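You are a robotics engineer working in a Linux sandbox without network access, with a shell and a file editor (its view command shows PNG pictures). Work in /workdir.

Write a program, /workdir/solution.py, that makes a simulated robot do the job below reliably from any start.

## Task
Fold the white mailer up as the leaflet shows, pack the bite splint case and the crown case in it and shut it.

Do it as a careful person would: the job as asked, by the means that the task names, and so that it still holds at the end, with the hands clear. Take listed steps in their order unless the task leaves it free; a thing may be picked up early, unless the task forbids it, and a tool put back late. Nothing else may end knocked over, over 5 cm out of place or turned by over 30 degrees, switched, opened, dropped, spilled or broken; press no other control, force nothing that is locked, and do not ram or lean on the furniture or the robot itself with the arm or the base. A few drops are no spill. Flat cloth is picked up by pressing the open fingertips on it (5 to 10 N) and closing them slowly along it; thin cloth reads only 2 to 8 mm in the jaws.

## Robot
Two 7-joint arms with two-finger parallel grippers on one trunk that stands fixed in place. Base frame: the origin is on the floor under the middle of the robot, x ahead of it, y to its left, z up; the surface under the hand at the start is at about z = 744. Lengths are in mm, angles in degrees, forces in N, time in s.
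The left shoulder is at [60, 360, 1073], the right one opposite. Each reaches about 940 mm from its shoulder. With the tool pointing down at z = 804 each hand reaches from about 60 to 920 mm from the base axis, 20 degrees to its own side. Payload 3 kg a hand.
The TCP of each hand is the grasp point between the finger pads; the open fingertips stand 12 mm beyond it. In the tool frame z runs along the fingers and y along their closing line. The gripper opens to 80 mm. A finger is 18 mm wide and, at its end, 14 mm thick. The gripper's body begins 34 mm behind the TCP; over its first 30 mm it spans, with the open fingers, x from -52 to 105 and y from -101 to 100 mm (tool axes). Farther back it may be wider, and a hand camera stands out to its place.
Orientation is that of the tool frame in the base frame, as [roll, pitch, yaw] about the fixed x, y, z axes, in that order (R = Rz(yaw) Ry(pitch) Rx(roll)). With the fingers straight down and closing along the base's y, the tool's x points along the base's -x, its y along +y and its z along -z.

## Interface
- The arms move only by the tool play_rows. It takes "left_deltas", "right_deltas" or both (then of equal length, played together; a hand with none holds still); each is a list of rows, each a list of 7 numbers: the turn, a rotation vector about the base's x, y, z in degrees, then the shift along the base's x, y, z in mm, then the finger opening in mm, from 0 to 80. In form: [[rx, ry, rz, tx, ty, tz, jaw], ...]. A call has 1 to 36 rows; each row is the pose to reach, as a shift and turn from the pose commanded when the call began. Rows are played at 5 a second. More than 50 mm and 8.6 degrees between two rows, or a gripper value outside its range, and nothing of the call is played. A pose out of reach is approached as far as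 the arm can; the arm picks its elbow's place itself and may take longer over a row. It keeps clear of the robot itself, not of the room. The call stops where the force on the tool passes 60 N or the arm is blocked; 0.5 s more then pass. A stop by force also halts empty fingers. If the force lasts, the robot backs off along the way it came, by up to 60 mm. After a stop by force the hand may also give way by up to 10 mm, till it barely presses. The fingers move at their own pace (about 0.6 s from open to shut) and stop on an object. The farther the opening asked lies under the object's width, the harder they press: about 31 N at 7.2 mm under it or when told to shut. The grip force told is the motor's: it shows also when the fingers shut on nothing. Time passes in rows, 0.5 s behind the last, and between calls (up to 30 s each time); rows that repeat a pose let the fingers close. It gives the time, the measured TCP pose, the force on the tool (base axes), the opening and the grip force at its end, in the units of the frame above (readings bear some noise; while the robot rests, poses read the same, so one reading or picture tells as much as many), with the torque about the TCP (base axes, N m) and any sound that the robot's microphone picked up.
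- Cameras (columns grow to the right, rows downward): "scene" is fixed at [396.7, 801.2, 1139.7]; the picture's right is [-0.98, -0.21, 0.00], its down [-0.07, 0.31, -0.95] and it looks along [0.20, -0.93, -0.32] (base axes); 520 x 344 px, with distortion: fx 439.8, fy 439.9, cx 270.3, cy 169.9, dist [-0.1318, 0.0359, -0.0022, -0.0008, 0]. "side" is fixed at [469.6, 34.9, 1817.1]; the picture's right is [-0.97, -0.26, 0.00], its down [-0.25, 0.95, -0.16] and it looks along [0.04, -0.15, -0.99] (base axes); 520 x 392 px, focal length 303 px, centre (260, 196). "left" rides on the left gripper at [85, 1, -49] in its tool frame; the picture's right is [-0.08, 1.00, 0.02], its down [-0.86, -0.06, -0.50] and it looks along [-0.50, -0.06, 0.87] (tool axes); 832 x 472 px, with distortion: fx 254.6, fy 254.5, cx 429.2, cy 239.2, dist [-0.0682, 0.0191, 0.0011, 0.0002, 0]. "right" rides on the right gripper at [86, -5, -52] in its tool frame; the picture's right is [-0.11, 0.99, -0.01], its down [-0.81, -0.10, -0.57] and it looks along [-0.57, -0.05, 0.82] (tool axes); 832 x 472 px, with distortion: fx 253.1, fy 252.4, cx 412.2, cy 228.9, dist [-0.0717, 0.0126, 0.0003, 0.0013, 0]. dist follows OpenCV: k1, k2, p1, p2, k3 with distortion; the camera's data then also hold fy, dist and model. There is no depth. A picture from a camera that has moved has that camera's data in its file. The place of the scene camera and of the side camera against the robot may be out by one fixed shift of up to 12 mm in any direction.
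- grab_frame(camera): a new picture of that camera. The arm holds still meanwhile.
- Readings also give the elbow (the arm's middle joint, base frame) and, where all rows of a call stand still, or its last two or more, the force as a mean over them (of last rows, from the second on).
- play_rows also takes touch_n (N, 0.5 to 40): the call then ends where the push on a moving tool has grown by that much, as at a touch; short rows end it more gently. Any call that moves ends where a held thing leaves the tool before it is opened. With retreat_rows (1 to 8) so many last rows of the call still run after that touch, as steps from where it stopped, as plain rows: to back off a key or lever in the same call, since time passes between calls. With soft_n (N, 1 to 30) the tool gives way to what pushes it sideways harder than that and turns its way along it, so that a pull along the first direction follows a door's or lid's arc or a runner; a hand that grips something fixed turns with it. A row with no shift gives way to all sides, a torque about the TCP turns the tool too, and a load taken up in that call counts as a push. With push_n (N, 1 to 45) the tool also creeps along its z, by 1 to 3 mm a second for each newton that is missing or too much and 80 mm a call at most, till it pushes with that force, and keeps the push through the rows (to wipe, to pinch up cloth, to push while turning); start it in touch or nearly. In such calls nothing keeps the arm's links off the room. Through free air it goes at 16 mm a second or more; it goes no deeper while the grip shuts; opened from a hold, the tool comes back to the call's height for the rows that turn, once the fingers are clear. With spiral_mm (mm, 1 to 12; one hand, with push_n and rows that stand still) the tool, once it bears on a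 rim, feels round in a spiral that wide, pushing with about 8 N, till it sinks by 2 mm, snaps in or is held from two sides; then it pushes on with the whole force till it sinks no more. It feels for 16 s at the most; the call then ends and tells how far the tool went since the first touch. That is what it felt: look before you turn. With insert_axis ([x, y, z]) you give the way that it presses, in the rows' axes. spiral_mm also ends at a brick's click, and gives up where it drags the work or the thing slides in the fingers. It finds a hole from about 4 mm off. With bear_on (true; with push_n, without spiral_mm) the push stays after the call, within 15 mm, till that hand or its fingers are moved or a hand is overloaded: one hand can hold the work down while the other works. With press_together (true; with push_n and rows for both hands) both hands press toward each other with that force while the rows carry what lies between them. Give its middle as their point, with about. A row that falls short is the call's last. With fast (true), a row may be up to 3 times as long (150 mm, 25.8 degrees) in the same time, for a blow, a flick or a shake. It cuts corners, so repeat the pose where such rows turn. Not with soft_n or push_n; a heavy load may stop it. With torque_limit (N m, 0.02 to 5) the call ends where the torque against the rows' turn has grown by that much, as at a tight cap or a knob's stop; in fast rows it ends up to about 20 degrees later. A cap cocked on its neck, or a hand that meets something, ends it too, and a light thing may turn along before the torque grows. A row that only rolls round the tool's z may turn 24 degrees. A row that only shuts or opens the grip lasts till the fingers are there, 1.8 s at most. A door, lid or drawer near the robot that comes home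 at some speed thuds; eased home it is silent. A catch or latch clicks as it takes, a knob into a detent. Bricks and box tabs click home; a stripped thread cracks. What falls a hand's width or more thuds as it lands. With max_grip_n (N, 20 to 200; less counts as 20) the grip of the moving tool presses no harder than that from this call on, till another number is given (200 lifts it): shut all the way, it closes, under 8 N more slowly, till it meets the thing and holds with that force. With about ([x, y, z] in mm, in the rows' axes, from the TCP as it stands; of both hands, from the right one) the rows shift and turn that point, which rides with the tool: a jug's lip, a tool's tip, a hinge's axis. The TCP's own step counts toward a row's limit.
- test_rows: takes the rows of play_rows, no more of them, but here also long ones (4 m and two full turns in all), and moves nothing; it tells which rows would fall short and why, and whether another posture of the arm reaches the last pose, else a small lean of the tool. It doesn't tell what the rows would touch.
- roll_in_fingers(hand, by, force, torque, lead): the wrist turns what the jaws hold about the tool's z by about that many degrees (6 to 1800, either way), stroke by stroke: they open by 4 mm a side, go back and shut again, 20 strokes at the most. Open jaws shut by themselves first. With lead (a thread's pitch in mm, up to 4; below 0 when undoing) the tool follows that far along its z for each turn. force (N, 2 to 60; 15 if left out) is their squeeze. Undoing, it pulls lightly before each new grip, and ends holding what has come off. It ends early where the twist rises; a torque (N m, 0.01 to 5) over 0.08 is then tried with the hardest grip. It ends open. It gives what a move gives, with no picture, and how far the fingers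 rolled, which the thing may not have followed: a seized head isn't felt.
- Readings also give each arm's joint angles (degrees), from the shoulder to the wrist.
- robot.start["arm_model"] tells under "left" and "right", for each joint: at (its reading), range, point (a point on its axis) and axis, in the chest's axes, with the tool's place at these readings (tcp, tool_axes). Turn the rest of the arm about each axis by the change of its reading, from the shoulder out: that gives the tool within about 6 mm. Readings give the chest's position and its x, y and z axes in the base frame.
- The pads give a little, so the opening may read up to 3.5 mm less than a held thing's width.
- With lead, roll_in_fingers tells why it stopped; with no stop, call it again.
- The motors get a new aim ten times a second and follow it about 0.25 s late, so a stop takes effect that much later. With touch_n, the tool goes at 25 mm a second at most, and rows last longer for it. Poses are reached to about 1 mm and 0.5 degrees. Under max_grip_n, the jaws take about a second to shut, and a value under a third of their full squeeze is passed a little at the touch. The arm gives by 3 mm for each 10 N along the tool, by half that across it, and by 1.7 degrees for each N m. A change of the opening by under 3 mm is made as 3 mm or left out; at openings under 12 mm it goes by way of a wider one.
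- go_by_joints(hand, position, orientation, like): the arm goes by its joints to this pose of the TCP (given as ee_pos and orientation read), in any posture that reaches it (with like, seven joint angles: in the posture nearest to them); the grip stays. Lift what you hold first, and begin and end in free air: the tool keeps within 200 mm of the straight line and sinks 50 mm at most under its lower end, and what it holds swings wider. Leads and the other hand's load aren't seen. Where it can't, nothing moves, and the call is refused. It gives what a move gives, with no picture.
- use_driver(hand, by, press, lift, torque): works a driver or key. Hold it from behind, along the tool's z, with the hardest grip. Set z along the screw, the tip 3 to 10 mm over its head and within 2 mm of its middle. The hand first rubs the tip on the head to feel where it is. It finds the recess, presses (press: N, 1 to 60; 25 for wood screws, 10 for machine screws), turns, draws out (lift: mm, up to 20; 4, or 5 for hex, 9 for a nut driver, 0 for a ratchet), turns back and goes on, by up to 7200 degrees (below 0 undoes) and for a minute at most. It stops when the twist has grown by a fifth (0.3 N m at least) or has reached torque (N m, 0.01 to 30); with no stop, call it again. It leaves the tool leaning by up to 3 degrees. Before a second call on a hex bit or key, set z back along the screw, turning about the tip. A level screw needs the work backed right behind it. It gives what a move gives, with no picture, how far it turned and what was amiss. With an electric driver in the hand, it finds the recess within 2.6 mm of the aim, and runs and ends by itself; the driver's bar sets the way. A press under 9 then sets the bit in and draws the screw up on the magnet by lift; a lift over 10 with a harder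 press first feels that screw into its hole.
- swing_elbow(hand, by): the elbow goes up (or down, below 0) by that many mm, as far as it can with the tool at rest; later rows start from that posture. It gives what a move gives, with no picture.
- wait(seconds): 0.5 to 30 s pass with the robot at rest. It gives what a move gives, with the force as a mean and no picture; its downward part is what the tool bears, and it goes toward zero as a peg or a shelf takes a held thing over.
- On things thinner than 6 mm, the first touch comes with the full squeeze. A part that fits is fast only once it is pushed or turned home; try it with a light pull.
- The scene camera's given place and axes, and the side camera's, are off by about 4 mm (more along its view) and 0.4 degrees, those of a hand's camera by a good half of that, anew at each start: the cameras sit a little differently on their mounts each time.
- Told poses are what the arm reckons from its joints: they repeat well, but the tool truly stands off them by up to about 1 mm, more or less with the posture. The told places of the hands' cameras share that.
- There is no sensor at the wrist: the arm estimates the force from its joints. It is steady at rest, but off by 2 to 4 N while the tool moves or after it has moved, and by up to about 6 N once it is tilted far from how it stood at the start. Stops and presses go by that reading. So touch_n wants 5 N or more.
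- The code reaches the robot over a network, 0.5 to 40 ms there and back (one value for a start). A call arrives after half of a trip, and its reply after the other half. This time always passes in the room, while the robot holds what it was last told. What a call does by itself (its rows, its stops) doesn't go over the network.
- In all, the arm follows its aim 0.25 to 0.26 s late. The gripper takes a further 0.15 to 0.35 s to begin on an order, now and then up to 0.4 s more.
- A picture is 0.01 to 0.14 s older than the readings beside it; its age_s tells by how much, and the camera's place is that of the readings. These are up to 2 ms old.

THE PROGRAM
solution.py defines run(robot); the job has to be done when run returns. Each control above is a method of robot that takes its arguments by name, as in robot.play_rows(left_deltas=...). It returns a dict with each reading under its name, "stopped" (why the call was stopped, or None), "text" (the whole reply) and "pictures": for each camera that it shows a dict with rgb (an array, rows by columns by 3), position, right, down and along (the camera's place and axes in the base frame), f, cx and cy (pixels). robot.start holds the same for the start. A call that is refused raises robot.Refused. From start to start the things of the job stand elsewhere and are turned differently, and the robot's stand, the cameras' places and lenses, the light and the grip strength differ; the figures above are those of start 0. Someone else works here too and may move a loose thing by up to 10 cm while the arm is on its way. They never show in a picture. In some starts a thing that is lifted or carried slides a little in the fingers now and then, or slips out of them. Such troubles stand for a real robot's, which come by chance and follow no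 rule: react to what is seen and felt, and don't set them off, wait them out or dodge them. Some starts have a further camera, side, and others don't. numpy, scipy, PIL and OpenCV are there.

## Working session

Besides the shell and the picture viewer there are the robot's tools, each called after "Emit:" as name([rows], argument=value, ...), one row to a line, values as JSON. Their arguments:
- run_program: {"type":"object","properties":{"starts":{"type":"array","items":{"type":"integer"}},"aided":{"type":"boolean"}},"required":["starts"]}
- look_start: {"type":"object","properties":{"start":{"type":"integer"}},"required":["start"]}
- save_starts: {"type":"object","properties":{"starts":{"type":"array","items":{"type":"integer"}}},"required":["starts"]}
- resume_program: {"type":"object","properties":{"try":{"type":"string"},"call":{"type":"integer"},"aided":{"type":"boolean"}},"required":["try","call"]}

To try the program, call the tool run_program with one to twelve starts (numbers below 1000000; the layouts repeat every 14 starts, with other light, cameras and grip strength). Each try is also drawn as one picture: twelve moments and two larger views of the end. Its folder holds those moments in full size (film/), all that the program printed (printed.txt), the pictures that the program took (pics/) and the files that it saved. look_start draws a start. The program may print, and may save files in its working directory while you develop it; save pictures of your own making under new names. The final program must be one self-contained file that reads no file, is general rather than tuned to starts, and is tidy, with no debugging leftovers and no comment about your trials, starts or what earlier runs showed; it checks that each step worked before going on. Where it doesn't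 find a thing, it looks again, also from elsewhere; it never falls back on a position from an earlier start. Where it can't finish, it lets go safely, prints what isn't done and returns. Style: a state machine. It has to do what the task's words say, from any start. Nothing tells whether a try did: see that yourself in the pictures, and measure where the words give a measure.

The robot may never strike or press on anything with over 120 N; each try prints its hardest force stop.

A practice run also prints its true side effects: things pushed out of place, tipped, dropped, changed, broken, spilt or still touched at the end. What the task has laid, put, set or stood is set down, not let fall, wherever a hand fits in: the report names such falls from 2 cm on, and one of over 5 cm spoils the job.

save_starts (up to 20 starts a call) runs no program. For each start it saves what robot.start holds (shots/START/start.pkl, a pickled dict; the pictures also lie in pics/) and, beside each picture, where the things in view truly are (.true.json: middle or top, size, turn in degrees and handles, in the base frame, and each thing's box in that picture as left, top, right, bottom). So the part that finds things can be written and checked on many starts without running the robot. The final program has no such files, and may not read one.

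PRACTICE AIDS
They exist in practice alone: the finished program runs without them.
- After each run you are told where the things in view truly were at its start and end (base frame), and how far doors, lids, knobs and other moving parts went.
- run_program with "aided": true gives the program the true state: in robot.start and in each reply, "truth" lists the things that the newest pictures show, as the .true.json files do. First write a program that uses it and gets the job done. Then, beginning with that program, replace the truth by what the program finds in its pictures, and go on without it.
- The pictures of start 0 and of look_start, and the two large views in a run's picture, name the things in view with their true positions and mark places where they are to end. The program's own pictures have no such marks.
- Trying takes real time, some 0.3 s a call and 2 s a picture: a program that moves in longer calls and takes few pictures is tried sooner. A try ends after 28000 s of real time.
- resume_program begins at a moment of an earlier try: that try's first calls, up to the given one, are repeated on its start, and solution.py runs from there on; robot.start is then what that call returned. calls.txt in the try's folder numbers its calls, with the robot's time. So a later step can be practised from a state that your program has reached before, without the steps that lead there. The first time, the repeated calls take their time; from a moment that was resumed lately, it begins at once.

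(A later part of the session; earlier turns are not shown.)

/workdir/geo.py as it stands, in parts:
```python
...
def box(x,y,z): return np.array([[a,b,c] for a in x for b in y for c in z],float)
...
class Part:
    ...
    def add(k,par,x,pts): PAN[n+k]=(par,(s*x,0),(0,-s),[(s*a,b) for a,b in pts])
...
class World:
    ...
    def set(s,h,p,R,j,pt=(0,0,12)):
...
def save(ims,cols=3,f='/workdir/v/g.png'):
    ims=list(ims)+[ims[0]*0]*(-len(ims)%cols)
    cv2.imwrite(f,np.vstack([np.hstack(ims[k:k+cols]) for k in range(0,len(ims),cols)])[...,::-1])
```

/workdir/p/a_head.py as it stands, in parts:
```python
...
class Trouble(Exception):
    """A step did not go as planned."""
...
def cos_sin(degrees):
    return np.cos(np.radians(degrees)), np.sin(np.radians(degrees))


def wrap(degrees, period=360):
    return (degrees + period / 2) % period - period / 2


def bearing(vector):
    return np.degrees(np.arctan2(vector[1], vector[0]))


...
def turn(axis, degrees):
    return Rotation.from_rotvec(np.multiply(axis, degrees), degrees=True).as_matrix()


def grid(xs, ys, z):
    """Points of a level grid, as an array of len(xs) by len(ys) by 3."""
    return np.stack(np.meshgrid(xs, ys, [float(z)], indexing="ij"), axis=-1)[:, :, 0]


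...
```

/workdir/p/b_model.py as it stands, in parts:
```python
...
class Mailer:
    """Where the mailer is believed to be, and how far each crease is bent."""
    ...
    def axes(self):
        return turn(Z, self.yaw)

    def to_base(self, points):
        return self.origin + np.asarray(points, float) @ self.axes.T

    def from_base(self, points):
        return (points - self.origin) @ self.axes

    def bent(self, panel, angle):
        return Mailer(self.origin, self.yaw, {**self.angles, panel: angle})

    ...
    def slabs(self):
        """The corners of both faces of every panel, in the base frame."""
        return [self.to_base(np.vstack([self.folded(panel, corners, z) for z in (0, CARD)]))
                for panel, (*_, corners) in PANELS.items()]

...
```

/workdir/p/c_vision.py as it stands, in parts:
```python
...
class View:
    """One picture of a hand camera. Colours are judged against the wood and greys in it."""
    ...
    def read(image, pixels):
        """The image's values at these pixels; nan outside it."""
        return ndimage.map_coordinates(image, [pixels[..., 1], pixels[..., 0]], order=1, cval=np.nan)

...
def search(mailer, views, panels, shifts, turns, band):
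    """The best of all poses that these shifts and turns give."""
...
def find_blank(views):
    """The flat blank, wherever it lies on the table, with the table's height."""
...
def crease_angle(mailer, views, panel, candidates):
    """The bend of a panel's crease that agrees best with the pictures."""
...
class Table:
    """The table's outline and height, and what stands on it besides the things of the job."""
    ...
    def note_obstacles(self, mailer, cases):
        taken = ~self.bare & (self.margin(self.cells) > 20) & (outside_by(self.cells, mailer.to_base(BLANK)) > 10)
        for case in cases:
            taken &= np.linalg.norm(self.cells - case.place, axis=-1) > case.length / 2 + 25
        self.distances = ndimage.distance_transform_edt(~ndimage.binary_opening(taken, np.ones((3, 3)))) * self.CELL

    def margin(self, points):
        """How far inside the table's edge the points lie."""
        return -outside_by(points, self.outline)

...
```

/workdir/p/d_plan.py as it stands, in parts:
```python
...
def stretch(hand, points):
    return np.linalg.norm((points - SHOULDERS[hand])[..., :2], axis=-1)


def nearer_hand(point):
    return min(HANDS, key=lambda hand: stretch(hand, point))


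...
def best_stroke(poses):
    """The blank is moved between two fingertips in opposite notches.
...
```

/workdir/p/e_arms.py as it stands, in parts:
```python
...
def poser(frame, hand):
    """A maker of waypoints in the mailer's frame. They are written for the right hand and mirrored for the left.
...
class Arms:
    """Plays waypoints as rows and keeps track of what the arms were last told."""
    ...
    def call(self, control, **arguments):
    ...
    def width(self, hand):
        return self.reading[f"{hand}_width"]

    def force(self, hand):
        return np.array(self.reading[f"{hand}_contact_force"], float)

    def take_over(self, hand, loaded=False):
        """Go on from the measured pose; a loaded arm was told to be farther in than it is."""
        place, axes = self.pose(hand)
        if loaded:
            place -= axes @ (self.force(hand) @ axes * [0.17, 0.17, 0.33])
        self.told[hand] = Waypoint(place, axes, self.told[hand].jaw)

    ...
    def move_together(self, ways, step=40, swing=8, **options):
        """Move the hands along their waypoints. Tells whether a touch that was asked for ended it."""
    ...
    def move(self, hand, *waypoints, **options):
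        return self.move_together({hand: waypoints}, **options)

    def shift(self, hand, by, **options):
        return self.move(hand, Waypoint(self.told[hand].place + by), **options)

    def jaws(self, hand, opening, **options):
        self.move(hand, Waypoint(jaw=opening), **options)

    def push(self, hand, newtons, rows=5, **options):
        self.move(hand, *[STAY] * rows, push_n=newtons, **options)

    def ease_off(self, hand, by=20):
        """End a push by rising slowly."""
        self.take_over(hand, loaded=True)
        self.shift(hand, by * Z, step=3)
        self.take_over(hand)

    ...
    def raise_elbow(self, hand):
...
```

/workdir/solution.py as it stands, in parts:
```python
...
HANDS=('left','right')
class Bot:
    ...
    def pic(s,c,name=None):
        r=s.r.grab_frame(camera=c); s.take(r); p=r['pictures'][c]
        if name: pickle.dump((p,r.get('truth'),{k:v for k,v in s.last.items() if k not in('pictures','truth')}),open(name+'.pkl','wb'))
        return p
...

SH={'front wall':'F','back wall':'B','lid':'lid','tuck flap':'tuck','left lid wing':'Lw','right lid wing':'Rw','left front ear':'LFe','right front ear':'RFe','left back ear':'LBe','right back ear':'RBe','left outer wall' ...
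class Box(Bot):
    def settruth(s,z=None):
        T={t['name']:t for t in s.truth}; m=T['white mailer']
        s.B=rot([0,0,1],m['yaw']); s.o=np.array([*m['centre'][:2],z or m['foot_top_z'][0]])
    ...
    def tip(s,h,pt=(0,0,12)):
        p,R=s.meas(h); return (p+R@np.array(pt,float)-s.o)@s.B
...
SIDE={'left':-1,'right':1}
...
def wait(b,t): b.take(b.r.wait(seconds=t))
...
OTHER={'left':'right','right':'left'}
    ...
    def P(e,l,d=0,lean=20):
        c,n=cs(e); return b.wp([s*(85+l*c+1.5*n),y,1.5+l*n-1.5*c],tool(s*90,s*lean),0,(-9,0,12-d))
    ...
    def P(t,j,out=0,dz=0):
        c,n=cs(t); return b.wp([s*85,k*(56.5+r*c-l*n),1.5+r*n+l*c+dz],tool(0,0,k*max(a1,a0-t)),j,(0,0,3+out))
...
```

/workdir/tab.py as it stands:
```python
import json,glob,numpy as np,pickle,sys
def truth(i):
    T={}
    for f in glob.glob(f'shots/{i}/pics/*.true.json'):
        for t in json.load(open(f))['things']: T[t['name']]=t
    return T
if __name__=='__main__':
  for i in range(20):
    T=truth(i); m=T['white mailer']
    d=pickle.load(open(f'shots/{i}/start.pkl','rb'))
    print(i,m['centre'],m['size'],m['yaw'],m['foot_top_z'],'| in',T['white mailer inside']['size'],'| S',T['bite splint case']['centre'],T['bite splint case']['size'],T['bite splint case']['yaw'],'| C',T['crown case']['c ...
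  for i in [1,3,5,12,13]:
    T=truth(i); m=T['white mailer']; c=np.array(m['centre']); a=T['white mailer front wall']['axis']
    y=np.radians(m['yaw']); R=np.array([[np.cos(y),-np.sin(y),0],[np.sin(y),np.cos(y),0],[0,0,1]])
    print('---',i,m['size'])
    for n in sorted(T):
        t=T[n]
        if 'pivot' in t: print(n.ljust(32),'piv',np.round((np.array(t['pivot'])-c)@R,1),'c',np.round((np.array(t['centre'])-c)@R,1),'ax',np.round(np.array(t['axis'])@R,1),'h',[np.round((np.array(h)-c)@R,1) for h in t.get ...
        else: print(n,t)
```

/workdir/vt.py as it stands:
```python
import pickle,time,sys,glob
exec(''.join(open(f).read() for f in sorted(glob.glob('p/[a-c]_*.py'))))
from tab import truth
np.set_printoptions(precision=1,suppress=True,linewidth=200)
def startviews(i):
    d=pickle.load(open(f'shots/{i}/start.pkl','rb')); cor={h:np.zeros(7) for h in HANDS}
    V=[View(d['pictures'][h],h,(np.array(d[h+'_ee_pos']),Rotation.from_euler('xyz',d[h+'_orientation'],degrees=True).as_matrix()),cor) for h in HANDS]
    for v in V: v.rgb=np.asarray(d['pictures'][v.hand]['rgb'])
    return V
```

```bash
cd /workdir && cat > p/f_job.py <<'E'
# ---------------------------------------------------------------- the job

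SETTING_TIME = 8  # a crease held this long keeps about 60 % of its bend
EARS = [(hand, end) for end in ("front", "back") for hand in HANDS]
ROLLED = ("outer wall", "wall top", "inner wall")
UPRIGHT = dict.fromkeys(["front wall", "back wall"] + [f"{hand} {end} ear" for hand, end in EARS], 90)


def on_tuck_flap(lid, bend, along, outside=0.0):
    """y and z of a point on the tuck flap, with the lid raised by lid degrees and the flap bent by bend."""
    (c, s), (flap_c, flap_s) = cos_sin(lid), cos_sin(lid - bend)
    return 57.5 - 109.8 * c - along * flap_c + outside * flap_s, 64.3 + 109.8 * s + along * flap_s + outside * flap_c


class Job:
    """Each state does one step, checks it and returns the next state.

    A state that meets trouble is entered again once the hands are clear; it looks first, and
    goes on from what it sees.
    """

    ATTEMPTS = 5

    def __init__(self, robot):
        self.arms = Arms(robot)
        self.corrections = {hand: np.zeros(7) for hand in HANDS}
        self.mailer = self.table = None
        self.cases, self.visits = {}, Counter()

    def run(self):
        state, troubles = self.survey, Counter()
        while state:
            self.visits[state] += 1
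            try:
                state = state()
            except Trouble as trouble:
                step = state.__name__.replace("_", " ")
                print(f"{step}: {trouble}")
                self.withdraw()
                troubles[state] += 1
                if troubles[state] == self.ATTEMPTS:
                    print(f"Not done: the step '{step}' and all that follows it. The mailer is not packed and shut.")
                    return
        print("Done: the mailer is folded, holds both cases and is shut.")

    @property
    def lead(self):
        """The hand on whose side the mailer lies; it reaches farther over it."""
        return "left" if self.mailer.origin[1] > 15 else "right"

    # ------------------------------------------------------------ looking

    def view(self, hand):
        picture = self.arms.call("grab_frame", camera=hand)["pictures"][hand]
        return View(picture, hand, self.arms.pose(hand), self.corrections)

    def overviews(self, spread=230):
        """Pictures of the whole table from high up."""
        views = []
        for x in (580, 400):
            frame = Mailer([x, 0, TABLE_ABOUT], WORK_YAW)
            self.arms.move_together({hand: [poser(frame, hand)(spread, 0, 360), STAY, STAY] for hand in HANDS})
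            views += [self.view(hand) for hand in HANDS]
        return views

    def go_home(self, hands=HANDS):
        """Hands clear of the mailer, with their cameras on it."""
        self.arms.move_together({hand: [poser(self.mailer, hand)(140, -30, 270, spin=60), STAY, STAY] for hand in hands})
        for hand in hands:
            self.arms.take_over(hand)

    def look(self, hands=HANDS, doubtful=()):
        """Find the mailer anew; the panels whose names end in a doubtful word don't count."""
        self.go_home(hands)
        views = [self.view(hand) for hand in hands]
        panels = [name for name in PANELS if not name.endswith(doubtful)]
        for span, swing, band in ((16, 4, 4), (130, 40, 8)):
            shifts = np.arange(-span, span + 1, band)
            guess = search(self.mailer, views, panels, grid(shifts, shifts, 0), range(-swing, swing + 1, band // 2), band)
            mailer, agreeing = refine(guess, views, panels)
            if agreeing > 150 * len(hands):
                self.mailer = mailer
                return views
        raise Trouble("the mailer is not where it was")

    def measure(self, views, panel, low, high):
        self.mailer = self.mailer.bent(panel, crease_angle(self.mailer, views, panel, range(low, high + 1, 2)))
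        return self.mailer.angles[panel]

    def search_cases(self, names, views):
        """Find the cases in these pictures, or else in new ones from other places."""
        for spread in (230, 400, 150, None):
            found = {name: find_case(name, views, self.table) for name in names}
            self.cases.update({name: case for name, case in found.items() if case})
            names = [name for name in names if not found[name]]
            if not names:
                return
            views = self.overviews(spread) if spread else []
        raise Trouble(f"the {names[0]} is not to be seen")

    def withdraw(self):
        """Set down what is carried, let go of the rest and lift both hands clear."""
        arms = self.arms
        for hand in HANDS:
            try:
                if arms.carrying == hand and arms.width(hand) > 15:
                    arms.carrying = None
                    arms.shift(hand, (self.table.height - arms.tip(hand)[2]) * Z, step=4, touch_n=6)
                arms.carrying = None if arms.carrying == hand else arms.carrying
                if arms.tip(hand)[2] < TABLE_ABOUT + 240:
                    arms.take_over(hand)
                    arms.jaws(hand, arms.width(hand) + 10)
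                    arms.shift(hand, -90 * arms.told[hand].axes[:, 2], step=8)
                    arms.shift(hand, (TABLE_ABOUT + 260 - arms.tip(hand)[2]) * Z, step=20)
            except Trouble as trouble:
                print(f"while lifting the {hand} hand clear: {trouble}")

    # ------------------------------------------------------------ handling the cases

    def grip_on(self, case, hand):
        """The pose that takes a case by its long sides; far away the wrist leans toward the shoulder."""
        outward = bearing(case.place - SHOULDERS[hand])
        askew = wrap(case.yaw - outward, 90 if case.length < 1.2 * case.width else 180)
        ahead, across = cos_sin(askew)
        needed = max(0, stretch(hand, case.place) - REACH) / 2.9
        lean = np.clip(needed * across, -8, 8)
        tilt = min(21, (needed - lean * across) / max(ahead, 0.3))
        height = 8 + 0.5 * abs(lean)
        return poser(Mailer(case.place, outward + askew - 90), "right")(0, 0, height, 80, lean=-lean, tilt=-tilt)

    def pick(self, name, hand):
        """Take the case and lift it just clear of the other things. Gives the pose it was taken in."""
        arms = self.arms
        for _ in range(3):
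            expected = self.cases[name]
            grip = self.grip_on(expected, hand)
            arms.move(hand, grip._replace(place=grip.place + 170 * Z), Waypoint(grip.place + 95 * Z), STAY, STAY)
            case = find_case(name, [self.view(hand)], self.table)
            if not case:
                raise Trouble(f"the {name} is no longer where it was")
            self.cases[name] = case
            if np.linalg.norm(case.place - expected.place) < 15:
                break
        grip = self.grip_on(case, hand)
        arms.move(hand, grip._replace(place=grip.place + 25 * Z), step=12)
        if arms.move(hand, grip, step=4, touch_n=8) and arms.pose(hand)[0][2] > grip.place[2] + 5:
            raise Trouble(f"the fingers came down on the {name}")
        arms.jaws(hand, 0, max_grip_n=200)
        if abs(arms.width(hand) - case.width) > 10:
            raise Trouble(f"the jaws missed the {name}")
        arms.carrying = hand
        arms.shift(hand, 28 * Z, step=10)
        return grip

    def release(self, hand, gap):
        if self.arms.width(hand) < 30:
            raise Trouble("the case has slipped out of the fingers")
        self.arms.carrying = None
        self.arms.jaws(hand, self.arms.width(hand) + gap)

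    def park(self, name, place):
        arms, hand = self.arms, nearer_hand(self.cases[name].place)
        grip = self.pick(name, hand)
        target = grip.place + place - self.cases[name].place
        arms.move(hand, Waypoint(target + 28 * Z), step=20)
        arms.move(hand, Waypoint(target), step=3, touch_n=6)
        self.release(hand, 16)
        arms.shift(hand, 170 * Z)

    # ------------------------------------------------------------ moving the flat blank

    def drag(self, poses):
        """Move the blank along the poses between two fingertips, as far as the arms get in one stroke."""
        arms = self.arms
        notch, count = best_stroke(poses)
        if count < 2:
            raise Trouble("the mailer is out of the hands' reach")
        twist = WORK_YAW - (poses[0].yaw + poses[count - 1].yaw) / 2
        spins = {hand: 90 * round((twist + 45 * SIDE[hand]) / 90) for hand in HANDS}

        def in_notch(hand, pose, gap, z):
            fingertip = np.abs(turn(Z, spins[hand]) @ [14, 9, 0])
            x, y, _ = SIDE[hand] * (notch + np.sign(notch) * (fingertip + gap))
            return poser(pose, "right")(x, y, z + self.table.height - pose.origin[2], 0, spin=spins[hand])

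        def both(stations, **options):
            return arms.move_together({hand: [in_notch(hand, *s) for s in stations] for hand in HANDS}, **options)

        start, end = poses[0], poses[count - 1]
        both([(start, 18, 160)] * 3)
        seen, agreeing = refine(start, [self.view(hand) for hand in HANDS], PANELS)
        if agreeing < 200 or np.linalg.norm(seen.origin - start.origin) > 10:
            raise Trouble("the mailer is no longer where it was")
        both([(start, 18, 26)], step=20)
        if both([(start, 18, 9)], step=4, touch_n=8) or not both([(start, 18, -10)], step=1.5, touch_n=6):
            raise Trouble("the fingertips did not find the table")
        self.table.height = arms.tip(max(HANDS, key=lambda hand: arms.force(hand)[2]))[2]
        both([(start, 18, 0), (start, -1, 0)], step=5)
        both([(pose, -1, 0) for pose in poses[:count]])
        both([(end, 6, 0), (end, 8, 30)], step=5)
        both([(end, 8, 200)])

    # ------------------------------------------------------------ states

    def survey(self):
        """Find the blank, the table and the cases."""
        views = self.overviews(230 if self.table else 230 + 80 * (self.visits[self.survey] - 1))
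        self.mailer = find_blank(views)
        table, self.table = self.table, self.table or Table(views, self.mailer.origin[2])
        self.mailer.origin[2] = self.table.height
        self.search_cases(CASES, views)
        if not table:
            self.table.note_obstacles(self.mailer, self.cases.values())
        return self.arrange

    def arrange(self):
        """Make one move toward a layout in which the blank faces the robot with room all round."""
        plan = plan_layout(self.mailer, self.cases, self.table)
        goal = plan.poses[-1]
        if plan.parking:
            self.park(*next(iter(plan.parking.items())))
        elif np.abs(goal.to_base(BLANK) - self.mailer.to_base(BLANK)).max() > 14:
            self.drag(plan.poses)
        else:
            return self.calibrate
        return self.survey

    def calibrate(self):
        """Feel the table's height, and find how the cameras sit by seeing the blank from three sides."""
        arms, heights, views = self.arms, [], []
        self.go_home()
        for hand in HANDS:
            at = poser(self.mailer, hand)
            arms.move(hand, at(130, 0, 60, 0, spin=60))
            arms.move(hand, at(130, 0, 14), step=12)
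            if not arms.move(hand, at(130, 0, -10), step=1.5, touch_n=6):
                raise Trouble("the fingertips did not find the table")
            heights.append(arms.tip(hand)[2] - CARD)
            arms.ease_off(hand, 12)
            self.go_home([hand])
        self.table.height = self.mailer.origin[2] = np.mean(heights)
        for x, y, z, spin in ((140, -30, 270, 60), (130, 110, 220, 150), (150, -40, 200, -25)):
            arms.move_together({hand: [poser(self.mailer, hand)(x, y, z, spin=spin), STAY, STAY] for hand in HANDS})
            views += [self.view(hand) for hand in HANDS]
        self.mailer, agreeing = refine(self.mailer, views, PANELS, lenses=True)
        if agreeing < 2500:
            raise Trouble("the mailer is no longer where it was")
        return self.crease_ears

    def crease_ears(self):
        """Give all four ears a lasting bend, so that they turn in with their walls."""
        for _ in range(3):
            views = self.look(doubtful=("ear",))
            slack = [(hand, end) for hand, end in EARS if self.measure(views, f"{hand} {end} ear", 0, 110) < 75]
            if not slack:
                return self.raise_front_wall
            for k, (hand, end) in enumerate(slack):
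                if k:
                    self.look(doubtful=("ear",))
                self.crease_ear(hand, end)
        raise Trouble("an ear does not stay up")

    def crease_ear(self, hand, end):
        arms, helper, y = self.arms, OTHER[hand], 84 if end == "back" else -84
        at, helper_at = poser(self.mailer, hand), poser(self.mailer, helper)

        def underside(angle, along):
            c, s = cos_sin(angle)
            return 85 + along * c + 1.5 * s, y, 1.5 + along * s - 1.5 * c

        def on_wall(z, x=45):
            return helper_at(x, 1.05 * y, z, 24, spin=90, lean=18, point=(9, 0, 12))

        def at_edge(angle, along, lean=0, up=0.0):
            return at(*np.add(underside(angle, along), up * Z), 0, lean=lean, point=(0, 14, 12))

        def behind(angle, along, up_finger=0, lean=20):
            return at(*underside(angle, along), 0, spin=90, lean=lean, point=(-9, 0, 12 - up_finger))

        arms.move_together({hand: [at_edge(0, 90, up=80)], helper: [on_wall(80, x=140)]})
        arms.move_together({hand: [at_edge(0, 62, up=70), at_edge(0, 62, up=15)],
                            helper: [on_wall(70), on_wall(15)]}, step=15)
        arms.move(helper, on_wall(CARD), step=4)
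        arms.push(helper, 30, bear_on=True)
        if self.mailer.angles[f"{hand} {end} ear"] < 15:  # lift it by the friction of a finger pressed to its edge
            arms.move(hand, at_edge(0, 60, up=-0.7), at_edge(0, 54, up=-0.7), step=4)
            arms.move(hand, at_edge(0, 46, up=-0.7), step=2)
            arms.move(hand, *[at_edge(angle, 46, lean=0.3 * angle) for angle in LIFT])
            arms.wait(5)
            arms.move(hand, at_edge(50, 58, lean=15), at_edge(35, 70, lean=10), step=5)
        arms.move(hand, behind(30, 70), behind(20, 60, 10))
        arms.move(hand, *[behind(angle, 51, 7.25 + angle / 8) for angle in (22, 30, 40, 50, 60, 70)],
                  *[behind(angle, 35) for angle in (*range(75, 150, 10), 152, 158)], step=4)
        arms.wait(SETTING_TIME)
        arms.move(hand, behind(130, 40), behind(110, 45), behind(90, 55), behind(80, 90), behind(45, 120, lean=0))
        arms.move(helper, on_wall(70), on_wall(90, x=140))
        self.mailer = self.mailer.bent(f"{hand} {end} ear", 94)

    def crank(self, hand, end, first_tilt, last_tilt):
        """Pinch an upright ear and use it as a crank to stand its wall up; ends holding it."""
        arms, at, way = self.arms, poser(self.mailer, hand), 1 if end == "back" else -1

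        def on_ear(angle, jaw, up=0.0):
            c, s = cos_sin(angle)
            return at(85, way * (56.5 + 41 * (c - s)), 1.5 + 41 * (c + s) + up, jaw,
                      tilt=way * max(last_tilt, first_tilt - angle), point=(0, 0, 3))

        arms.move(hand, at(100, way * 90, 130, 30), on_ear(0, 30, up=45))
        arms.move(hand, on_ear(0, 30), step=10)
        arms.jaws(hand, 0, max_grip_n=20)
        arms.wait(0.5)
        arms.move(hand, *[on_ear(angle, 0, -angle / 10) for angle in (5, 10, 15, 20)])
        arms.move(hand, *[on_ear(angle, 0, -2) for angle in np.arange(23, 91, 2.5)], push_n=20)
        arms.wait(SETTING_TIME)

    def let_ear_go(self, hand):
        self.arms.take_over(hand)
        self.arms.jaws(hand, 16)
        self.arms.shift(hand, 90 * Z, step=15)

    def raise_front_wall(self):
        hand = self.lead
        self.crank(hand, "front", 28, -30)
        self.arms.take_over(hand)
        self.arms.shift(hand, self.mailer.axes @ [0, -PULL, 1], step=8)
        self.mailer = Mailer(self.mailer.to_base(-PULL * Y), self.mailer.yaw, self.mailer.angles).bent("front wall", 53)
        self.let_ear_go(hand)
        views = self.look(doubtful=("ear", "front wall"))
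        self.measure(views, "front wall", 0, 80)
        return self.raise_back_wall

    def raise_back_wall(self):
        """Stand the back wall up; then one fingertip on two ears holds both walls upright."""
        arms, hand, helper = self.arms, self.lead, OTHER[self.lead]
        at, sprung = poser(self.mailer, helper), self.mailer.angles["front wall"]

        def on_front_ear(angle, up):
            c, s = cos_sin(angle)
            return at(83, -51 - 45.5 * c + 51 * s, 1.5 + 45.5 * s + 51 * c + up, 0, spin=45, lean=12)

        arms.move(helper, at(230, -40, 200, 0, spin=45))
        self.crank(hand, "back", 42, -10)
        arms.move(helper, at(150, -60, 150, 0, spin=45, lean=12), on_front_ear(sprung, 50))
        arms.move(helper, on_front_ear(sprung, 8), step=12)
        arms.move(helper, on_front_ear(sprung, -10), step=1.5, touch_n=6)
        up = arms.pose(helper)[0][2] - on_front_ear(sprung, 0).place[2]
        arms.move(helper, *[on_front_ear(angle, up) for angle in np.linspace(sprung, 91, 20)], push_n=15)
        arms.take_over(helper)
        arms.push(helper, 20, bear_on=True)
        self.let_ear_go(hand)
        self.mailer.angles.update(UPRIGHT)
        return self.roll_first_side

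    def roll_first_side(self):
        hand, helper = self.lead, OTHER[self.lead]
        self.roll_side(hand)
        self.arms.ease_off(helper)
        self.arms.shift(helper, self.mailer.axes @ [0, -10, 50])
        return self.roll_second_side

    def roll_second_side(self):
        arms, hand, helper = self.arms, OTHER[self.lead], self.lead
        self.look(doubtful=LID)
        at = poser(self.mailer, helper)
        arms.move(helper, at(100, -20, 110, 0, spin=45, lean=12))
        arms.move(helper, at(85, -15, 85, spin=45, lean=12), step=12)
        arms.move(helper, at(85, -15, 68, spin=45, lean=12), step=3)
        arms.push(helper, 25, bear_on=True)
        self.roll_side(hand)
        arms.ease_off(helper)
        arms.shift(helper, self.mailer.axes @ [0, -10, 50])
        return self.pack

    def roll_side(self, hand):
        """While the other hand holds the mailer down, roll a side flap over the ears until its tabs click."""
        for _ in range(3):
            self.look([hand], doubtful=LID)
            self.lift_side_flap(hand)
            self.roll_over(hand)
            if self.press_tabs_home(hand):
                self.mailer.angles.update({f"{hand} {panel}": 90 for panel in ROLLED})
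                return
        raise Trouble(f"the tabs of the {hand} wall do not click home")

    def lift_side_flap(self, hand):
        """Bend the flap's end up by the friction of a finger pressed to its edge, so that a finger fits under it."""
        arms, at = self.arms, poser(self.mailer, hand)

        def at_edge(angle, along, up=0.0):
            c, s = cos_sin(angle)
            top_c, top_s = cos_sin(np.interp(angle, [0, 15, 50], [0, 7, 12]))
            return at(151.3 + 6.9 * top_c + along * c + 1.5 * s, -4, 1.5 + 6.9 * top_s + along * s - 1.5 * c + up, 0,
                      lean=0.2 * angle, point=(0, 14, 12))

        arms.move(hand, at_edge(0, 80, up=130), at_edge(0, 72, up=70))
        arms.move(hand, at_edge(0, 72, up=15), step=12)
        arms.move(hand, at_edge(0, 69, up=-0.8), at_edge(0, 63, up=-0.8), step=4)
        arms.move(hand, at_edge(0, 55.5, up=-0.8), step=2)
        arms.move(hand, *[at_edge(angle, 55.5) for angle in LIFT])
        arms.wait(5)
        arms.move(hand, at_edge(50, 68), at_edge(30, 72), step=5)

    def roll_over(self, hand):
        """The inner finger raises the flap and tucks its end down inside; the outer one keeps the wall up."""
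        arms, at = self.arms, poser(self.mailer, hand)

        def finger_back(x, z, lean, jaw=0):
            return at(x, -4, z, jaw, lean=lean, point=(0, 14 + jaw / 2, 12))

        def raising(angle, jaw=0):
            c, s = cos_sin(angle)
            return finger_back(88.3 + 92 * c, 1.5 + 92 * s, np.interp(angle, [32, 60], [30, 25]), jaw)

        def astride(x, z, lean, outer_x):
            jaw = (outer_x - x) / cos_sin(lean)[0]
            return at(x, -4, z, jaw, lean=lean, point=(0, jaw / 2, 12))

        def tucking(angle, along, lean, outer_x=90.5):
            c, s = cos_sin(angle)
            return astride(82 + along * c + 1.5 * s, 67 + along * s - 1.5 * c, lean, outer_x)

        arms.move(hand, finger_back(225, 14, 20), step=5)
        arms.move(hand, finger_back(211, 15, 20), finger_back(203, 28, 25), finger_back(191, 38, 30),
                  finger_back(180, 42, 30), raising(32), raising(45), raising(60, 30),
                  *[raising(angle, 60) for angle in range(70, 111, 10)], step=4, swing=3)
        for stage in ([astride(52, 80, 25, 110), astride(36, 82, 25, 100), tucking(172, 50, 25, 92)],
                      [tucking(185, 49, 24), tucking(200, 47, 22), tucking(215, 45, 18)],
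                      [tucking(230, 43, 12), tucking(240, 42, 8), tucking(250, 41, 4)],
                      [tucking(258, 40.5, 0), tucking(265, 40, 0)]):
            arms.move(hand, *stage, step=3, swing=2, max_grip_n=200)
            if np.linalg.norm(arms.force(hand)) > 35:
                raise Trouble(f"the {hand} inner wall is caught on something")

    def press_tabs_home(self, hand):
        """Squeeze the double wall and press on its top in turns. Tells whether the tabs clicked."""
        arms, at = self.arms, poser(self.mailer, hand)
        before = self.clicks_before
        for depth in (24, 18, 18, 18):
            arms.move(hand, at(86.5, -4, depth, 0), STAY, step=9)
            arms.move(hand, at(88, -4, 21, 13), STAY, step=9)
            arms.push(hand, 28, rows=10)
            if arms.clicks > before:
                break
        arms.ease_off(hand, 12)
        arms.move(hand, at(85, -4, 30, 22), at(85, -4, 90, 22), step=8)
        self.clicks_before = arms.clicks
        return arms.clicks > before

    clicks_before = 0

    def packed(self, name):
        return np.all(np.abs(self.mailer.from_base(self.cases[name].place)[:2]) < [70, 45])

    def pack(self):
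        """Put the first case that is still outside into the box."""
        self.search_cases(CASES, self.look(doubtful=LID))
        waiting = [name for name in CASES if not self.packed(name)]
        if not waiting:
            return self.crease_wings
        arms, name = self.arms, waiting[0]
        x, y, _ = self.mailer.from_base(self.cases[name].place)
        hand = "right" if x > 0 else "left"
        at = poser(self.mailer, hand)
        inside = [self.mailer.from_base(self.cases[other].place)[0] for other in CASES if other not in waiting]
        side = -SIDE[hand] * np.sign(inside[0]) if inside else 1

        arms.move(OTHER[hand], poser(self.mailer, OTHER[hand])(270, -20, 220, spin=45))
        arms.move(hand, at(270, 0, 250, spin=45))
        self.pick(name, hand)
        half = arms.width(hand) / 2
        slot = side * (50 - half)
        place = self.mailer.to_base([SIDE[hand] * max(abs(x), 265), y, 0])
        arms.move(hand, Waypoint(np.append(place[:2], arms.told[hand].place[2])),
                  at(265, 0, 36), at(200, 0, 36), at(150, 0, 88), at(slot, 0, 88), step=20)
        arms.move(hand, at(slot, 0, 21), step=4, touch_n=7)
        if self.mailer.from_base(arms.tip(hand))[2] > 30:
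            raise Trouble(f"the {name} does not go down into the box")
        self.release(hand, 4)
        arms.move(hand, at(slot, 0, 50), step=8)
        if not inside:  # push it aside for the second case, but leave room for the lid's wing
            arms.move(hand, at(slot - half - 22, 0, 50, 0))
            arms.move(hand, at(slot - half - 22, 0, 20.5), at(64 - 2 * half - 14, 0, 20.5), step=4)
        arms.shift(hand, 70 * Z, step=15)
        arms.move(hand, at(150, -20, 150))
        return self.pack

    def hold_side_wall(self, hand):
        arms, at = self.arms, poser(self.mailer, hand)
        arms.move(hand, at(130, -70, 110, 30, tilt=-15), at(85, -51, 85, tilt=-15))
        arms.move(hand, at(85, -36, 36, tilt=-15), step=10)
        arms.jaws(hand, 0, max_grip_n=200)
        if not 5 < arms.width(hand) < 14:
            raise Trouble(f"the jaws missed the {hand} wall")
        arms.push(hand, 15, bear_on=True)

    def let_side_wall_go(self, hand):
        arms = self.arms
        arms.ease_off(hand, 5)
        arms.jaws(hand, 24)
        arms.shift(hand, -55 * arms.told[hand].axes[:, 2], step=12)
        arms.move(hand, poser(self.mailer, hand)(180, -80, 130))

    def crease_wings(self):
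        for hand in HANDS:
            self.look(doubtful=LID)
            self.arms.move(hand, poser(self.mailer, hand)(260, -20, 200, spin=45))
            self.hold_side_wall(OTHER[hand])
            self.crease_wing(hand)
            self.let_side_wall_go(OTHER[hand])
        return self.crease_tuck_flap

    def crease_wing(self, hand):
        """From the side, push the wing forward with the back of a finger, then squeeze it toward the lid."""
        arms, at = self.arms, poser(self.mailer, hand)

        def behind(angle, along, jaw, face, away=0):
            c, s = cos_sin(angle)
            return at(77 + along * c + 1.5 * s + away, 59 - along * s + 1.5 * c, 122 + away / 3, jaw,
                      spin=90, lean=72, point=(9, jaw / 2 + face, 12))

        arms.move(hand, behind(-30, 45, 0, 14, away=90))
        arms.move(hand, behind(-30, 45, 0, 14), step=15)
        arms.move(hand, *[behind(angle, 40, 0, 14) for angle in (0, 15, 30, 45)],
                  behind(55, 42, 20, 14), behind(65, 44, 40, 14), behind(75, 45, 60, 14), behind(88, 46, 60, 14),
                  behind(95, 32, 60, 0), behind(110, 31, 48, 0), behind(125, 31, 32, 0),
                  behind(140, 30, 21, 0), behind(157, 30, 14.7, 0), step=3, max_grip_n=200)
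        arms.wait(SETTING_TIME)
        arms.move(hand, behind(125, 31, 45, 0), behind(95, 34, 60, 0), step=4)
        arms.move(hand, behind(95, 34, 60, 0, away=110), step=15)
        self.stand_aside(hand)
        self.mailer = self.mailer.bent(f"{hand} wing", 93)

    def stand_aside(self, hand):
        self.arms.move(hand, poser(self.mailer, hand)(270, -20, 220, spin=45))
        self.arms.raise_elbow(hand)

    def crease_tuck_flap(self):
        """Pinch the flap from the side and bend it forward."""
        arms, hand = self.arms, "left"
        self.look(doubtful=LID)
        at = poser(self.mailer, hand)

        def on_flap(bend, jaw, away=0):
            return at(54 + away, *on_tuck_flap(92, bend, 34), jaw, spin=90, lean=75, tilt=2 - bend)

        arms.move(hand, at(260, -20, 200, spin=45))
        self.hold_side_wall(OTHER[hand])
        arms.move(hand, on_flap(0, 60, away=100))
        arms.move(hand, on_flap(0, 60), step=15)
        arms.jaws(hand, 0, max_grip_n=20)
        arms.move(hand, *[on_flap(bend, 0) for bend in range(5, 86, 5)], swing=3)
        arms.wait(6)
        arms.move(hand, *[on_flap(bend, 0) for bend in range(80, 49, -5)])
        arms.jaws(hand, 16)
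        arms.move(hand, on_flap(50, 16, away=100), step=15)
        self.stand_aside(hand)
        self.let_side_wall_go(OTHER[hand])
        self.stand_aside(OTHER[hand])
        self.mailer = self.mailer.bent("tuck flap", 47)
        return self.shut

    def shut(self):
        """One finger on the tuck flap draws the lid down and steers the flap in behind the front wall."""
        arms, hand, helper = self.arms, "left", "right"
        self.look(doubtful=LID)
        at, helper_at = poser(self.mailer, hand), poser(self.mailer, helper)

        def on_rim(z, away=0):
            return helper_at(91 + away, -33, z, 80, spin=90, lean=16, point=(0, -47, 12))

        def on_flap(lid, bend, along, face=0, jaw=63, forward=0, down=0):
            y, z = on_tuck_flap(lid, bend, along, CARD / 2)
            return at(35, y - forward, z - down, jaw, spin=90, lean=15, tilt=-11, point=(9, jaw / 2 + face, 12))

        arms.move_together({helper: [on_rim(100, away=30)], hand: [at(150, 0, 260, 63, spin=90, lean=15, tilt=-11)]})
        arms.move(helper, on_rim(80), step=10)
        arms.move(helper, on_rim(67), step=3)
        arms.push(helper, 30, bear_on=True)
        arms.move(hand, on_flap(92, 48, 50, 14, down=-40))
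        arms.move(hand, on_flap(92, 48, 50, 14), on_flap(91, 65, 50, 14), on_flap(88, 85, 50, 14), step=3)
        arms.move(hand, on_flap(75, 88, 36), on_flap(65, 90, 36), on_flap(55, 92, 36), on_flap(45, 102, 36), step=3)
        arms.move(hand, on_flap(35, 110, 37), on_flap(28, 110, 37), on_flap(23, 110, 38), step=3)
        arms.move(hand, on_flap(23, 110, 38, jaw=80, forward=17, down=1),
                  on_flap(23, 110, 38, jaw=80, forward=19, down=14), step=3)
        arms.push(hand, 15, rows=8)
        arms.wait(10)
        for each in (hand, helper):
            arms.ease_off(each)
            arms.shift(each, 60 * Z)
            self.go_home([each])
        self.mailer.angles.update({"lid": 90, "tuck flap": 90})
        return self.inspect

    def inspect(self):
        """See that the lid stays shut by itself."""
        self.arms.wait(SETTING_TIME)
        views = self.look(doubtful=LID)
        if self.measure(views, "lid", 0, 92) < 80:
            raise Trouble("the lid has sprung open")
        return None


def run(robot):
    Job(robot).run()
E
sed -i 's/^EARS = /LIFT = (0, 1, 2, 3, 4, 6, 8, 10, 12, 15, 18, 21, 25, 30, 35, 40, 45, 50)  # angles of a lift by the edge\nLID = ("lid", "wing", "tuck flap")\nEARS = /' p/f_job.py
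cat > p/z_dev.py <<'E'


# ======== development layer (not part of the final program)
import pickle as _pk, sys as _sys, json as _js, builtins as _bi, traceback as _tb
_log=open('log.txt','w'); _tr=open('trace.txt','w'); D=dict(truth={},n=0,job=None,pic=0,fresh=set())
def print(*a,both=True):
    s=' '.join(map(str,a))+'\n'; _tr.write(s); _tr.flush()
    if both: _log.write(s); _log.flush()
SH={'front wall':'F','back wall':'B','lid':'lid','tuck flap':'tuck','left lid wing':'Lw','right lid wing':'Rw','left front ear':'LFe','right front ear':'RFe','left back ear':'LBe','right back ear':'RBe','left outer wall':'Lo','left wall top':'Lt','left inner wall':'Li','right outer wall':'Ro','right wall top':'Rt','right inner wall':'Ri'}
def _f(v,n=1): return ','.join(f'{x:.{n}f}' for x in v)
def _angles():
    T=D['truth']; return ' '.join(f"{v}={T['white mailer '+k]['now']:.0f}" for k,v in SH.items() if 'white mailer '+k in D['fresh'] and abs(T['white mailer '+k]['now'])>1.5 and (abs(T['white mailer '+k]['now']-90)>1.5 or v in('lid','tuck','Lw','Rw')))
def _err():
    M=D['job'].mailer; m=D['truth'].get('white mailer')
    if M is None or m is None or 'white mailer' not in D['fresh']: return ''
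    return f"@{_f(M.from_base(np.array(m['centre']))-[0,0,1.5])} y{wrap(m['yaw']-M.yaw):.1f}"+(f" TILT{m['tilt']}" if m['tilt'] else '')
def _wrap(cls,name):
    def deco(f):
        old=getattr(cls,name)
        def new(s,*a,**k): return f(old,s,*a,**k)
        new.__name__=name; setattr(cls,name,new)
    return deco
@_wrap(Arms,'call')
def _(old,s,control,**k):
    r=old(s,control,**k); D['n']+=1
    if r.get('truth'): D['truth'].update({t['name']:t for t in r['truth']}); D['fresh']={t['name'] for t in r['truth']}
    K=tuple(h+x for h in HANDS for x in ('_ee_pos','_orientation','_contact_force','_mean force','_still pressing','_torque','_width','_finger_force','_joint angles','_elbow',' joints allow'))+('time_s','chest','stops so far')
    if control!='grab_frame':
        fr=_sys._getframe()
        while fr and not isinstance(fr.f_locals.get('self'),Job): fr=fr.f_back
        where=f'{fr.f_code.co_name}:{fr.f_lineno}' if fr else '?'
        for l in r['text'].split('\n'):
            if l and not l.startswith(K): print('  NOTE',D['n'],where,l[:170],both='touch_n' not in k or 'reach' in l or 'held' in l)
        M=D['job'].mailer
        if M: print(' ',D['n'],where,*[f"|{h[0]} {_f(M.from_base(s.tip(h)))} F {_f(s.force(h)@M.axes,0)} w{s.width(h):.1f}" for h in HANDS if h+'_deltas' in k or control=='wait' or np.linalg.norm(s.force(h))>8],'|',_angles(),_err(),both=False)
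    return r
@_wrap(Job,'view')
def _(old,s,hand):
    r=s.arms.call('grab_frame',camera=hand); p=r['pictures'][hand]; M=s.mailer
    _pk.dump(dict(p={**p,'rgb':cv2.imencode('.png',np.asarray(p['rgb']))[1]},hand=hand,pose=s.arms.pose(hand),cor=dict(s.corrections),truth=dict(D['truth']),fresh=D['fresh'],state=D.get('state'),M=M and (M.origin,M.yaw,M.angles)),open(f"v{D['n']:03d}.pkl",'wb'))
    return View(p,hand,s.arms.pose(hand),s.corrections)
_refine=refine
def refine(*a,**k):
    r=_refine(*a,**k); D['agree']=r[1]; return r
@_wrap(Job,'look')
def _(old,s,*a,**k):
    M=s.mailer
    try: return old(s,*a,**k)
    finally: print('  look',D['n'],'moved',_f(M.from_base(s.mailer.origin)[:2]),f'{wrap(s.mailer.yaw-M.yaw):.1f}','L',D.get('agree'),_err(),_angles())
@_wrap(Job,'measure')
def _(old,s,v,panel,*a):
    r=old(s,v,panel,*a); t=D['truth'].get('white mailer '+panel.replace('wing','lid wing')); print('  measure',panel,r,t and t['now'],both=bool(not t or abs(r-t['now'])>5)); return r
_find_case=find_case
def find_case(name,*a):
    c=_find_case(name,*a); t=D['truth'].get(name)
    if c and t: print('  case',name[:5],'err',_f(c.place[:2]-t['centre'][:2]),f"y{wrap(c.yaw-t['yaw'],90):.0f}",_f(np.array([c.length,c.width])-t['size'][:2]),both=bool(np.linalg.norm(c.place[:2]-t['centre'][:2])>5))
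    else: print('  case',name[:5],c and _f(c.place),both=not c)
    return c
_plan=plan_layout
def plan_layout(*a):
    p=_plan(*a); print('  plan',f'{p.cost:.0f}',_f(p.poses[-1].origin,0),'from',_f(p.poses[0].origin,0),round(p.poses[0].yaw),_err(),{k[:5]:_f(v[:2],0) for k,v in p.parking.items()}); return p
class _Stop(Exception): pass
def _state(old,s):
    D['state']=old.__name__; M=s.mailer
    print('==',old.__name__,'call',D['n'],f"t{s.arms.reading['time_s']:.0f}")
    _pk.dump(dict(state=old.__name__,n=D['n'],M=M and (M.origin.tolist(),float(M.yaw),M.angles),cor={h:v.tolist() for h,v in s.corrections.items()},table=s.table and (float(s.table.height),s.table.outline.tolist()),told={h:(t.place.tolist(),t.axes.tolist(),float(t.jaw)) for h,t in s.arms.told.items()},cases={k:(c.place.tolist(),*map(float,c[1:])) for k,c in s.cases.items()},extra={k:v for k,v in vars(s).items() if isinstance(v,(str,int,float))}),open(f"s{D['n']:03d}.pkl",'wb'))
    if old.__name__==STOP: raise _Stop
    return old(s)
for _n in 'survey arrange calibrate crease_ears raise_front_wall raise_back_wall roll_first_side roll_second_side pack crease_wings crease_tuck_flap shut inspect'.split():
    if hasattr(Job,_n): _wrap(Job,_n)(_state)
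def run(robot):
    j=D['job']=Job(robot)
    if robot.start.get('truth'): D['truth']={t['name']:t for t in robot.start['truth']}
    if RESUME:
        R=RESUME; D['n']=R['n']; j.mailer=R['M'] and Mailer(*R['M']); j.corrections.update({h:np.array(v) for h,v in R['cor'].items()})
        if R['table']: j.table=Table.__new__(Table); j.table.height=R['table'][0]; j.table.outline=np.array(R['table'][1])
        j.arms.told={h:Waypoint(np.array(t[0]),np.array(t[1]),t[2]) for h,t in R['told'].items()}
        j.cases={k:Case(np.array(c[0]),*c[1:]) for k,c in R['cases'].items()}; vars(j).update(R['extra'])
        def first(): del j.survey; return getattr(j,R['state'])
        j.survey=first
    try: j.run()
    except _Stop: pass
    except Exception: print(_tb.format_exc())
    M=j.mailer; T=D['truth']
    if M: print('END',f"t{j.arms.reading['time_s']:.0f}",_angles(),*[f"{n[:5]} {_f(M.from_base(np.array(T[n]['centre'])),0)} y{wrap(T[n]['yaw']-M.yaw,90):.0f}" for n in CASES if n in T])
E
cat > mk <<'E'
#!/usr/bin/env python3
"""mk [final] [stop=STATE] [resume=RUN:CALL]"""
import sys,glob,pickle,py_compile,os
os.chdir('/workdir'); a=dict(x.split('=') for x in sys.argv[1:] if '=' in x)
s=''.join(open(f).read() for f in sorted(glob.glob('p/[a-y]_*.py')))
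if 'final' not in sys.argv:
    R=None
    if 'resume' in a:
        r,n=a['resume'].split(':'); R=pickle.load(open(glob.glob(f'runs/{r}*/s{int(n):03d}.pkl')[0],'rb'))
        if 'state' in a: R['state']=a['state']
    s+=open('p/z_dev.py').read()+f"\nSTOP={a.get('stop')!r}\nRESUME={R!r}\n"+(open(a['add']).read() if 'add' in a else '')
open('solution.py','w').write(s); py_compile.compile('solution.py',doraise=True)
E
sed -i 's/\[a-c\]_/[a-f]_/' vt.py; cat > t.py <<'E'
from vt import *
import geo
ims=[]
for i in range(14,28):
    V=startviews(i); T=truth(i); m=T['white mailer']; t=time.time()
    try:
        M=find_blank(V); t1=time.time(); tb=Table(V,M.origin[2]); C={n:find_case(n,V,tb) for n in CASES}
        print(i,M.origin-m['centre']+[0,0,1.5],round(wrap(M.yaw-m['yaw']),1),[c and (c.place[:2]-T[n]['centre'][:2],round(wrap(c.yaw-T[n]['yaw'],90)),np.array(c[2:])-T[n]['size'][:2]) for n,c in C.items()],end=' ')
        C={n:Case(np.array([*T[n]['centre'][:2],tb.height]),T[n]['yaw'],*T[n]['size'][:2]) for n in CASES}
        tb.note_obstacles(M,C.values()); P=None; P=plan_layout(M,C,tb); print(round(P.cost),P.poses[-1].origin,round(t1-t),round(time.time()-t1))
    except Trouble as e: print(e)
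    im=np.dstack([tb.bare*120+(tb.distances==0)*255,tb.bare*90,(tb.margin(tb.cells)>0)*60]).astype('u1')[::-1,::-1]; im=cv2.resize(im,None,fx=2,fy=2)
    px=lambda q:np.c_[(804-q[:,1])/4,(1116-q[:,0])/4].round().astype('i4')
    for pose,col in [(M,(255,255,255))]+([(P.poses[-1],(0,255,0))] if P else []):
        for s in pose.slabs(): cv2.polylines(im,[px(s)],True,col,1)
    if P:
        for pose in P.poses[::4]: cv2.polylines(im,[cv2.convexHull(px(pose.to_base(BLANK)))],True,(150,150,150),1)
    for n,c in C.items():
        a=tuple(px(c.place[None])[0]); cv2.circle(im,a,int(c.length/8),(0,255,255),1)
        if P and n in P.parking: b=tuple(px(P.parking[n][None])[0]); cv2.line(im,a,b,(0,255,255)); cv2.circle(im,b,int(c.length/8),(0,255,255),-1)
    cv2.putText(im,str(i),(5,20),0,.6,(255,255,0),1); ims.append(im)
geo.save(ims,4,'v/a.png')
E
python3 t.py | sed 's/array//g'
```

```text
14 [-0.4  0.6 -2. ] 0.3 [(([-1.9, -3.7]), 1, ([1.8, 2.3])), (([0.9, 3.1]), 0, ([-1. , -1.5]))] 40 [590.    0.  742.5] 5 0
15 [-2.   1.8 -1.7] -0.7 [None, (([ 0.8, -0. ]), -1, ([-1.7, -2.1]))] 60 [590.    0.  736.8] 5 1
16 [-0.8  1.2  1.1] -0.5 [(([-0.3,  1. ]), 1, ([-0.6,  3.6])), (([-0.3, -0.9]), 0, ([-0.2, -2.3]))] 40 [590.    0.  738.6] 4 0
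17 [-0.3  0.5 -0.7] -0.4 [(([-2.7,  0.1]), -1, ([-0.2, -1.4])), (([ 0.6, -0.9]), -1, ([-4.8, -7.2]))] 72 [590.   30.  734.8] 4 0
18 [-0.3  4.1  3.3] -0.3 [(([-0.7, -1.3]), -1, ([0.1, 1.8])), (([ 1. , -3.5]), 0, ([-1.5, -2.7]))] 40 [590.    0.  733.8] 4 0
19 [-1.4 -0.7  1.5] 0.1 [(([-2.4,  0.6]), 0, ([-0.2,  1.3])), (([-1.8, -1.3]), 0, ([-1.3, -1.7]))] 40 [590.   0. 750.] 5 0
20 [ 0.6 -3.6  0.4] -0.2 [(([ 1.6, -2.4]), -3, ([4.2, 6.3])), (([-0.6, -1.1]), -1, ([-0.4, -2.7]))] 70 [590.  -30.  734.9] 5 0
21 [ 0.  -2.4  1.2] 0.7 [(([4.5, 0.1]), -1, ([1.7, 2.8])), (([-4., -2.]), 2, ([1.9, 1.7]))] 40 [590.    0.  731.7] 5 0
22 [-3.3 -3.9  2.3] -0.3 [(([-5.3, -2.5]), 1, ([3.4, 4.7])), (([-1.6, -2.8]), 0, ([ 1. , -1.6]))] 121 [590.  -60.  741.8] 4 1
23 [-1.2  2.5  0.6] 0.1 [(([-2.4,  0. ]), 1, ([1.1, 2.6])), (([-0.8,  1. ]), 1, ([-1.9, -2.8]))] 40 [590.   -0.  735.1] 4 0
24 [ 0.8 -2.7  3. ] 0.4 [(([-1., -5.]), 1, ([-0.7,  0.8])), (([0.6, 0.9]), 0, ([-1.8, -4.7]))] 70 [590.   30.  751.5] 4 0
25 [-0.4 -1.7 -0.2] 0.1 [(([-1.4,  0.4]), -1, ([-0.9, -1.3])), (([-1.9,  0.6]), 0, ([-0.5, -1.4]))] 150 [630.   30.  734.3] 4 0
26 [-0.6  2.   0.7] -0.1 [(([-0.5, -1.3]), 1, ([1. , 2.2])), None] 62 [590.    0.  749.2] 4 1
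27 [-1.8 -0.8  2. ] -0.1 [(([-3.7, -1.2]), 1, ([2.7, 3.2])), (([-3.2,  1. ]), 0, ([-4.6, -5.9]))] 152 [590.  -90.  736.5] 4 1
```

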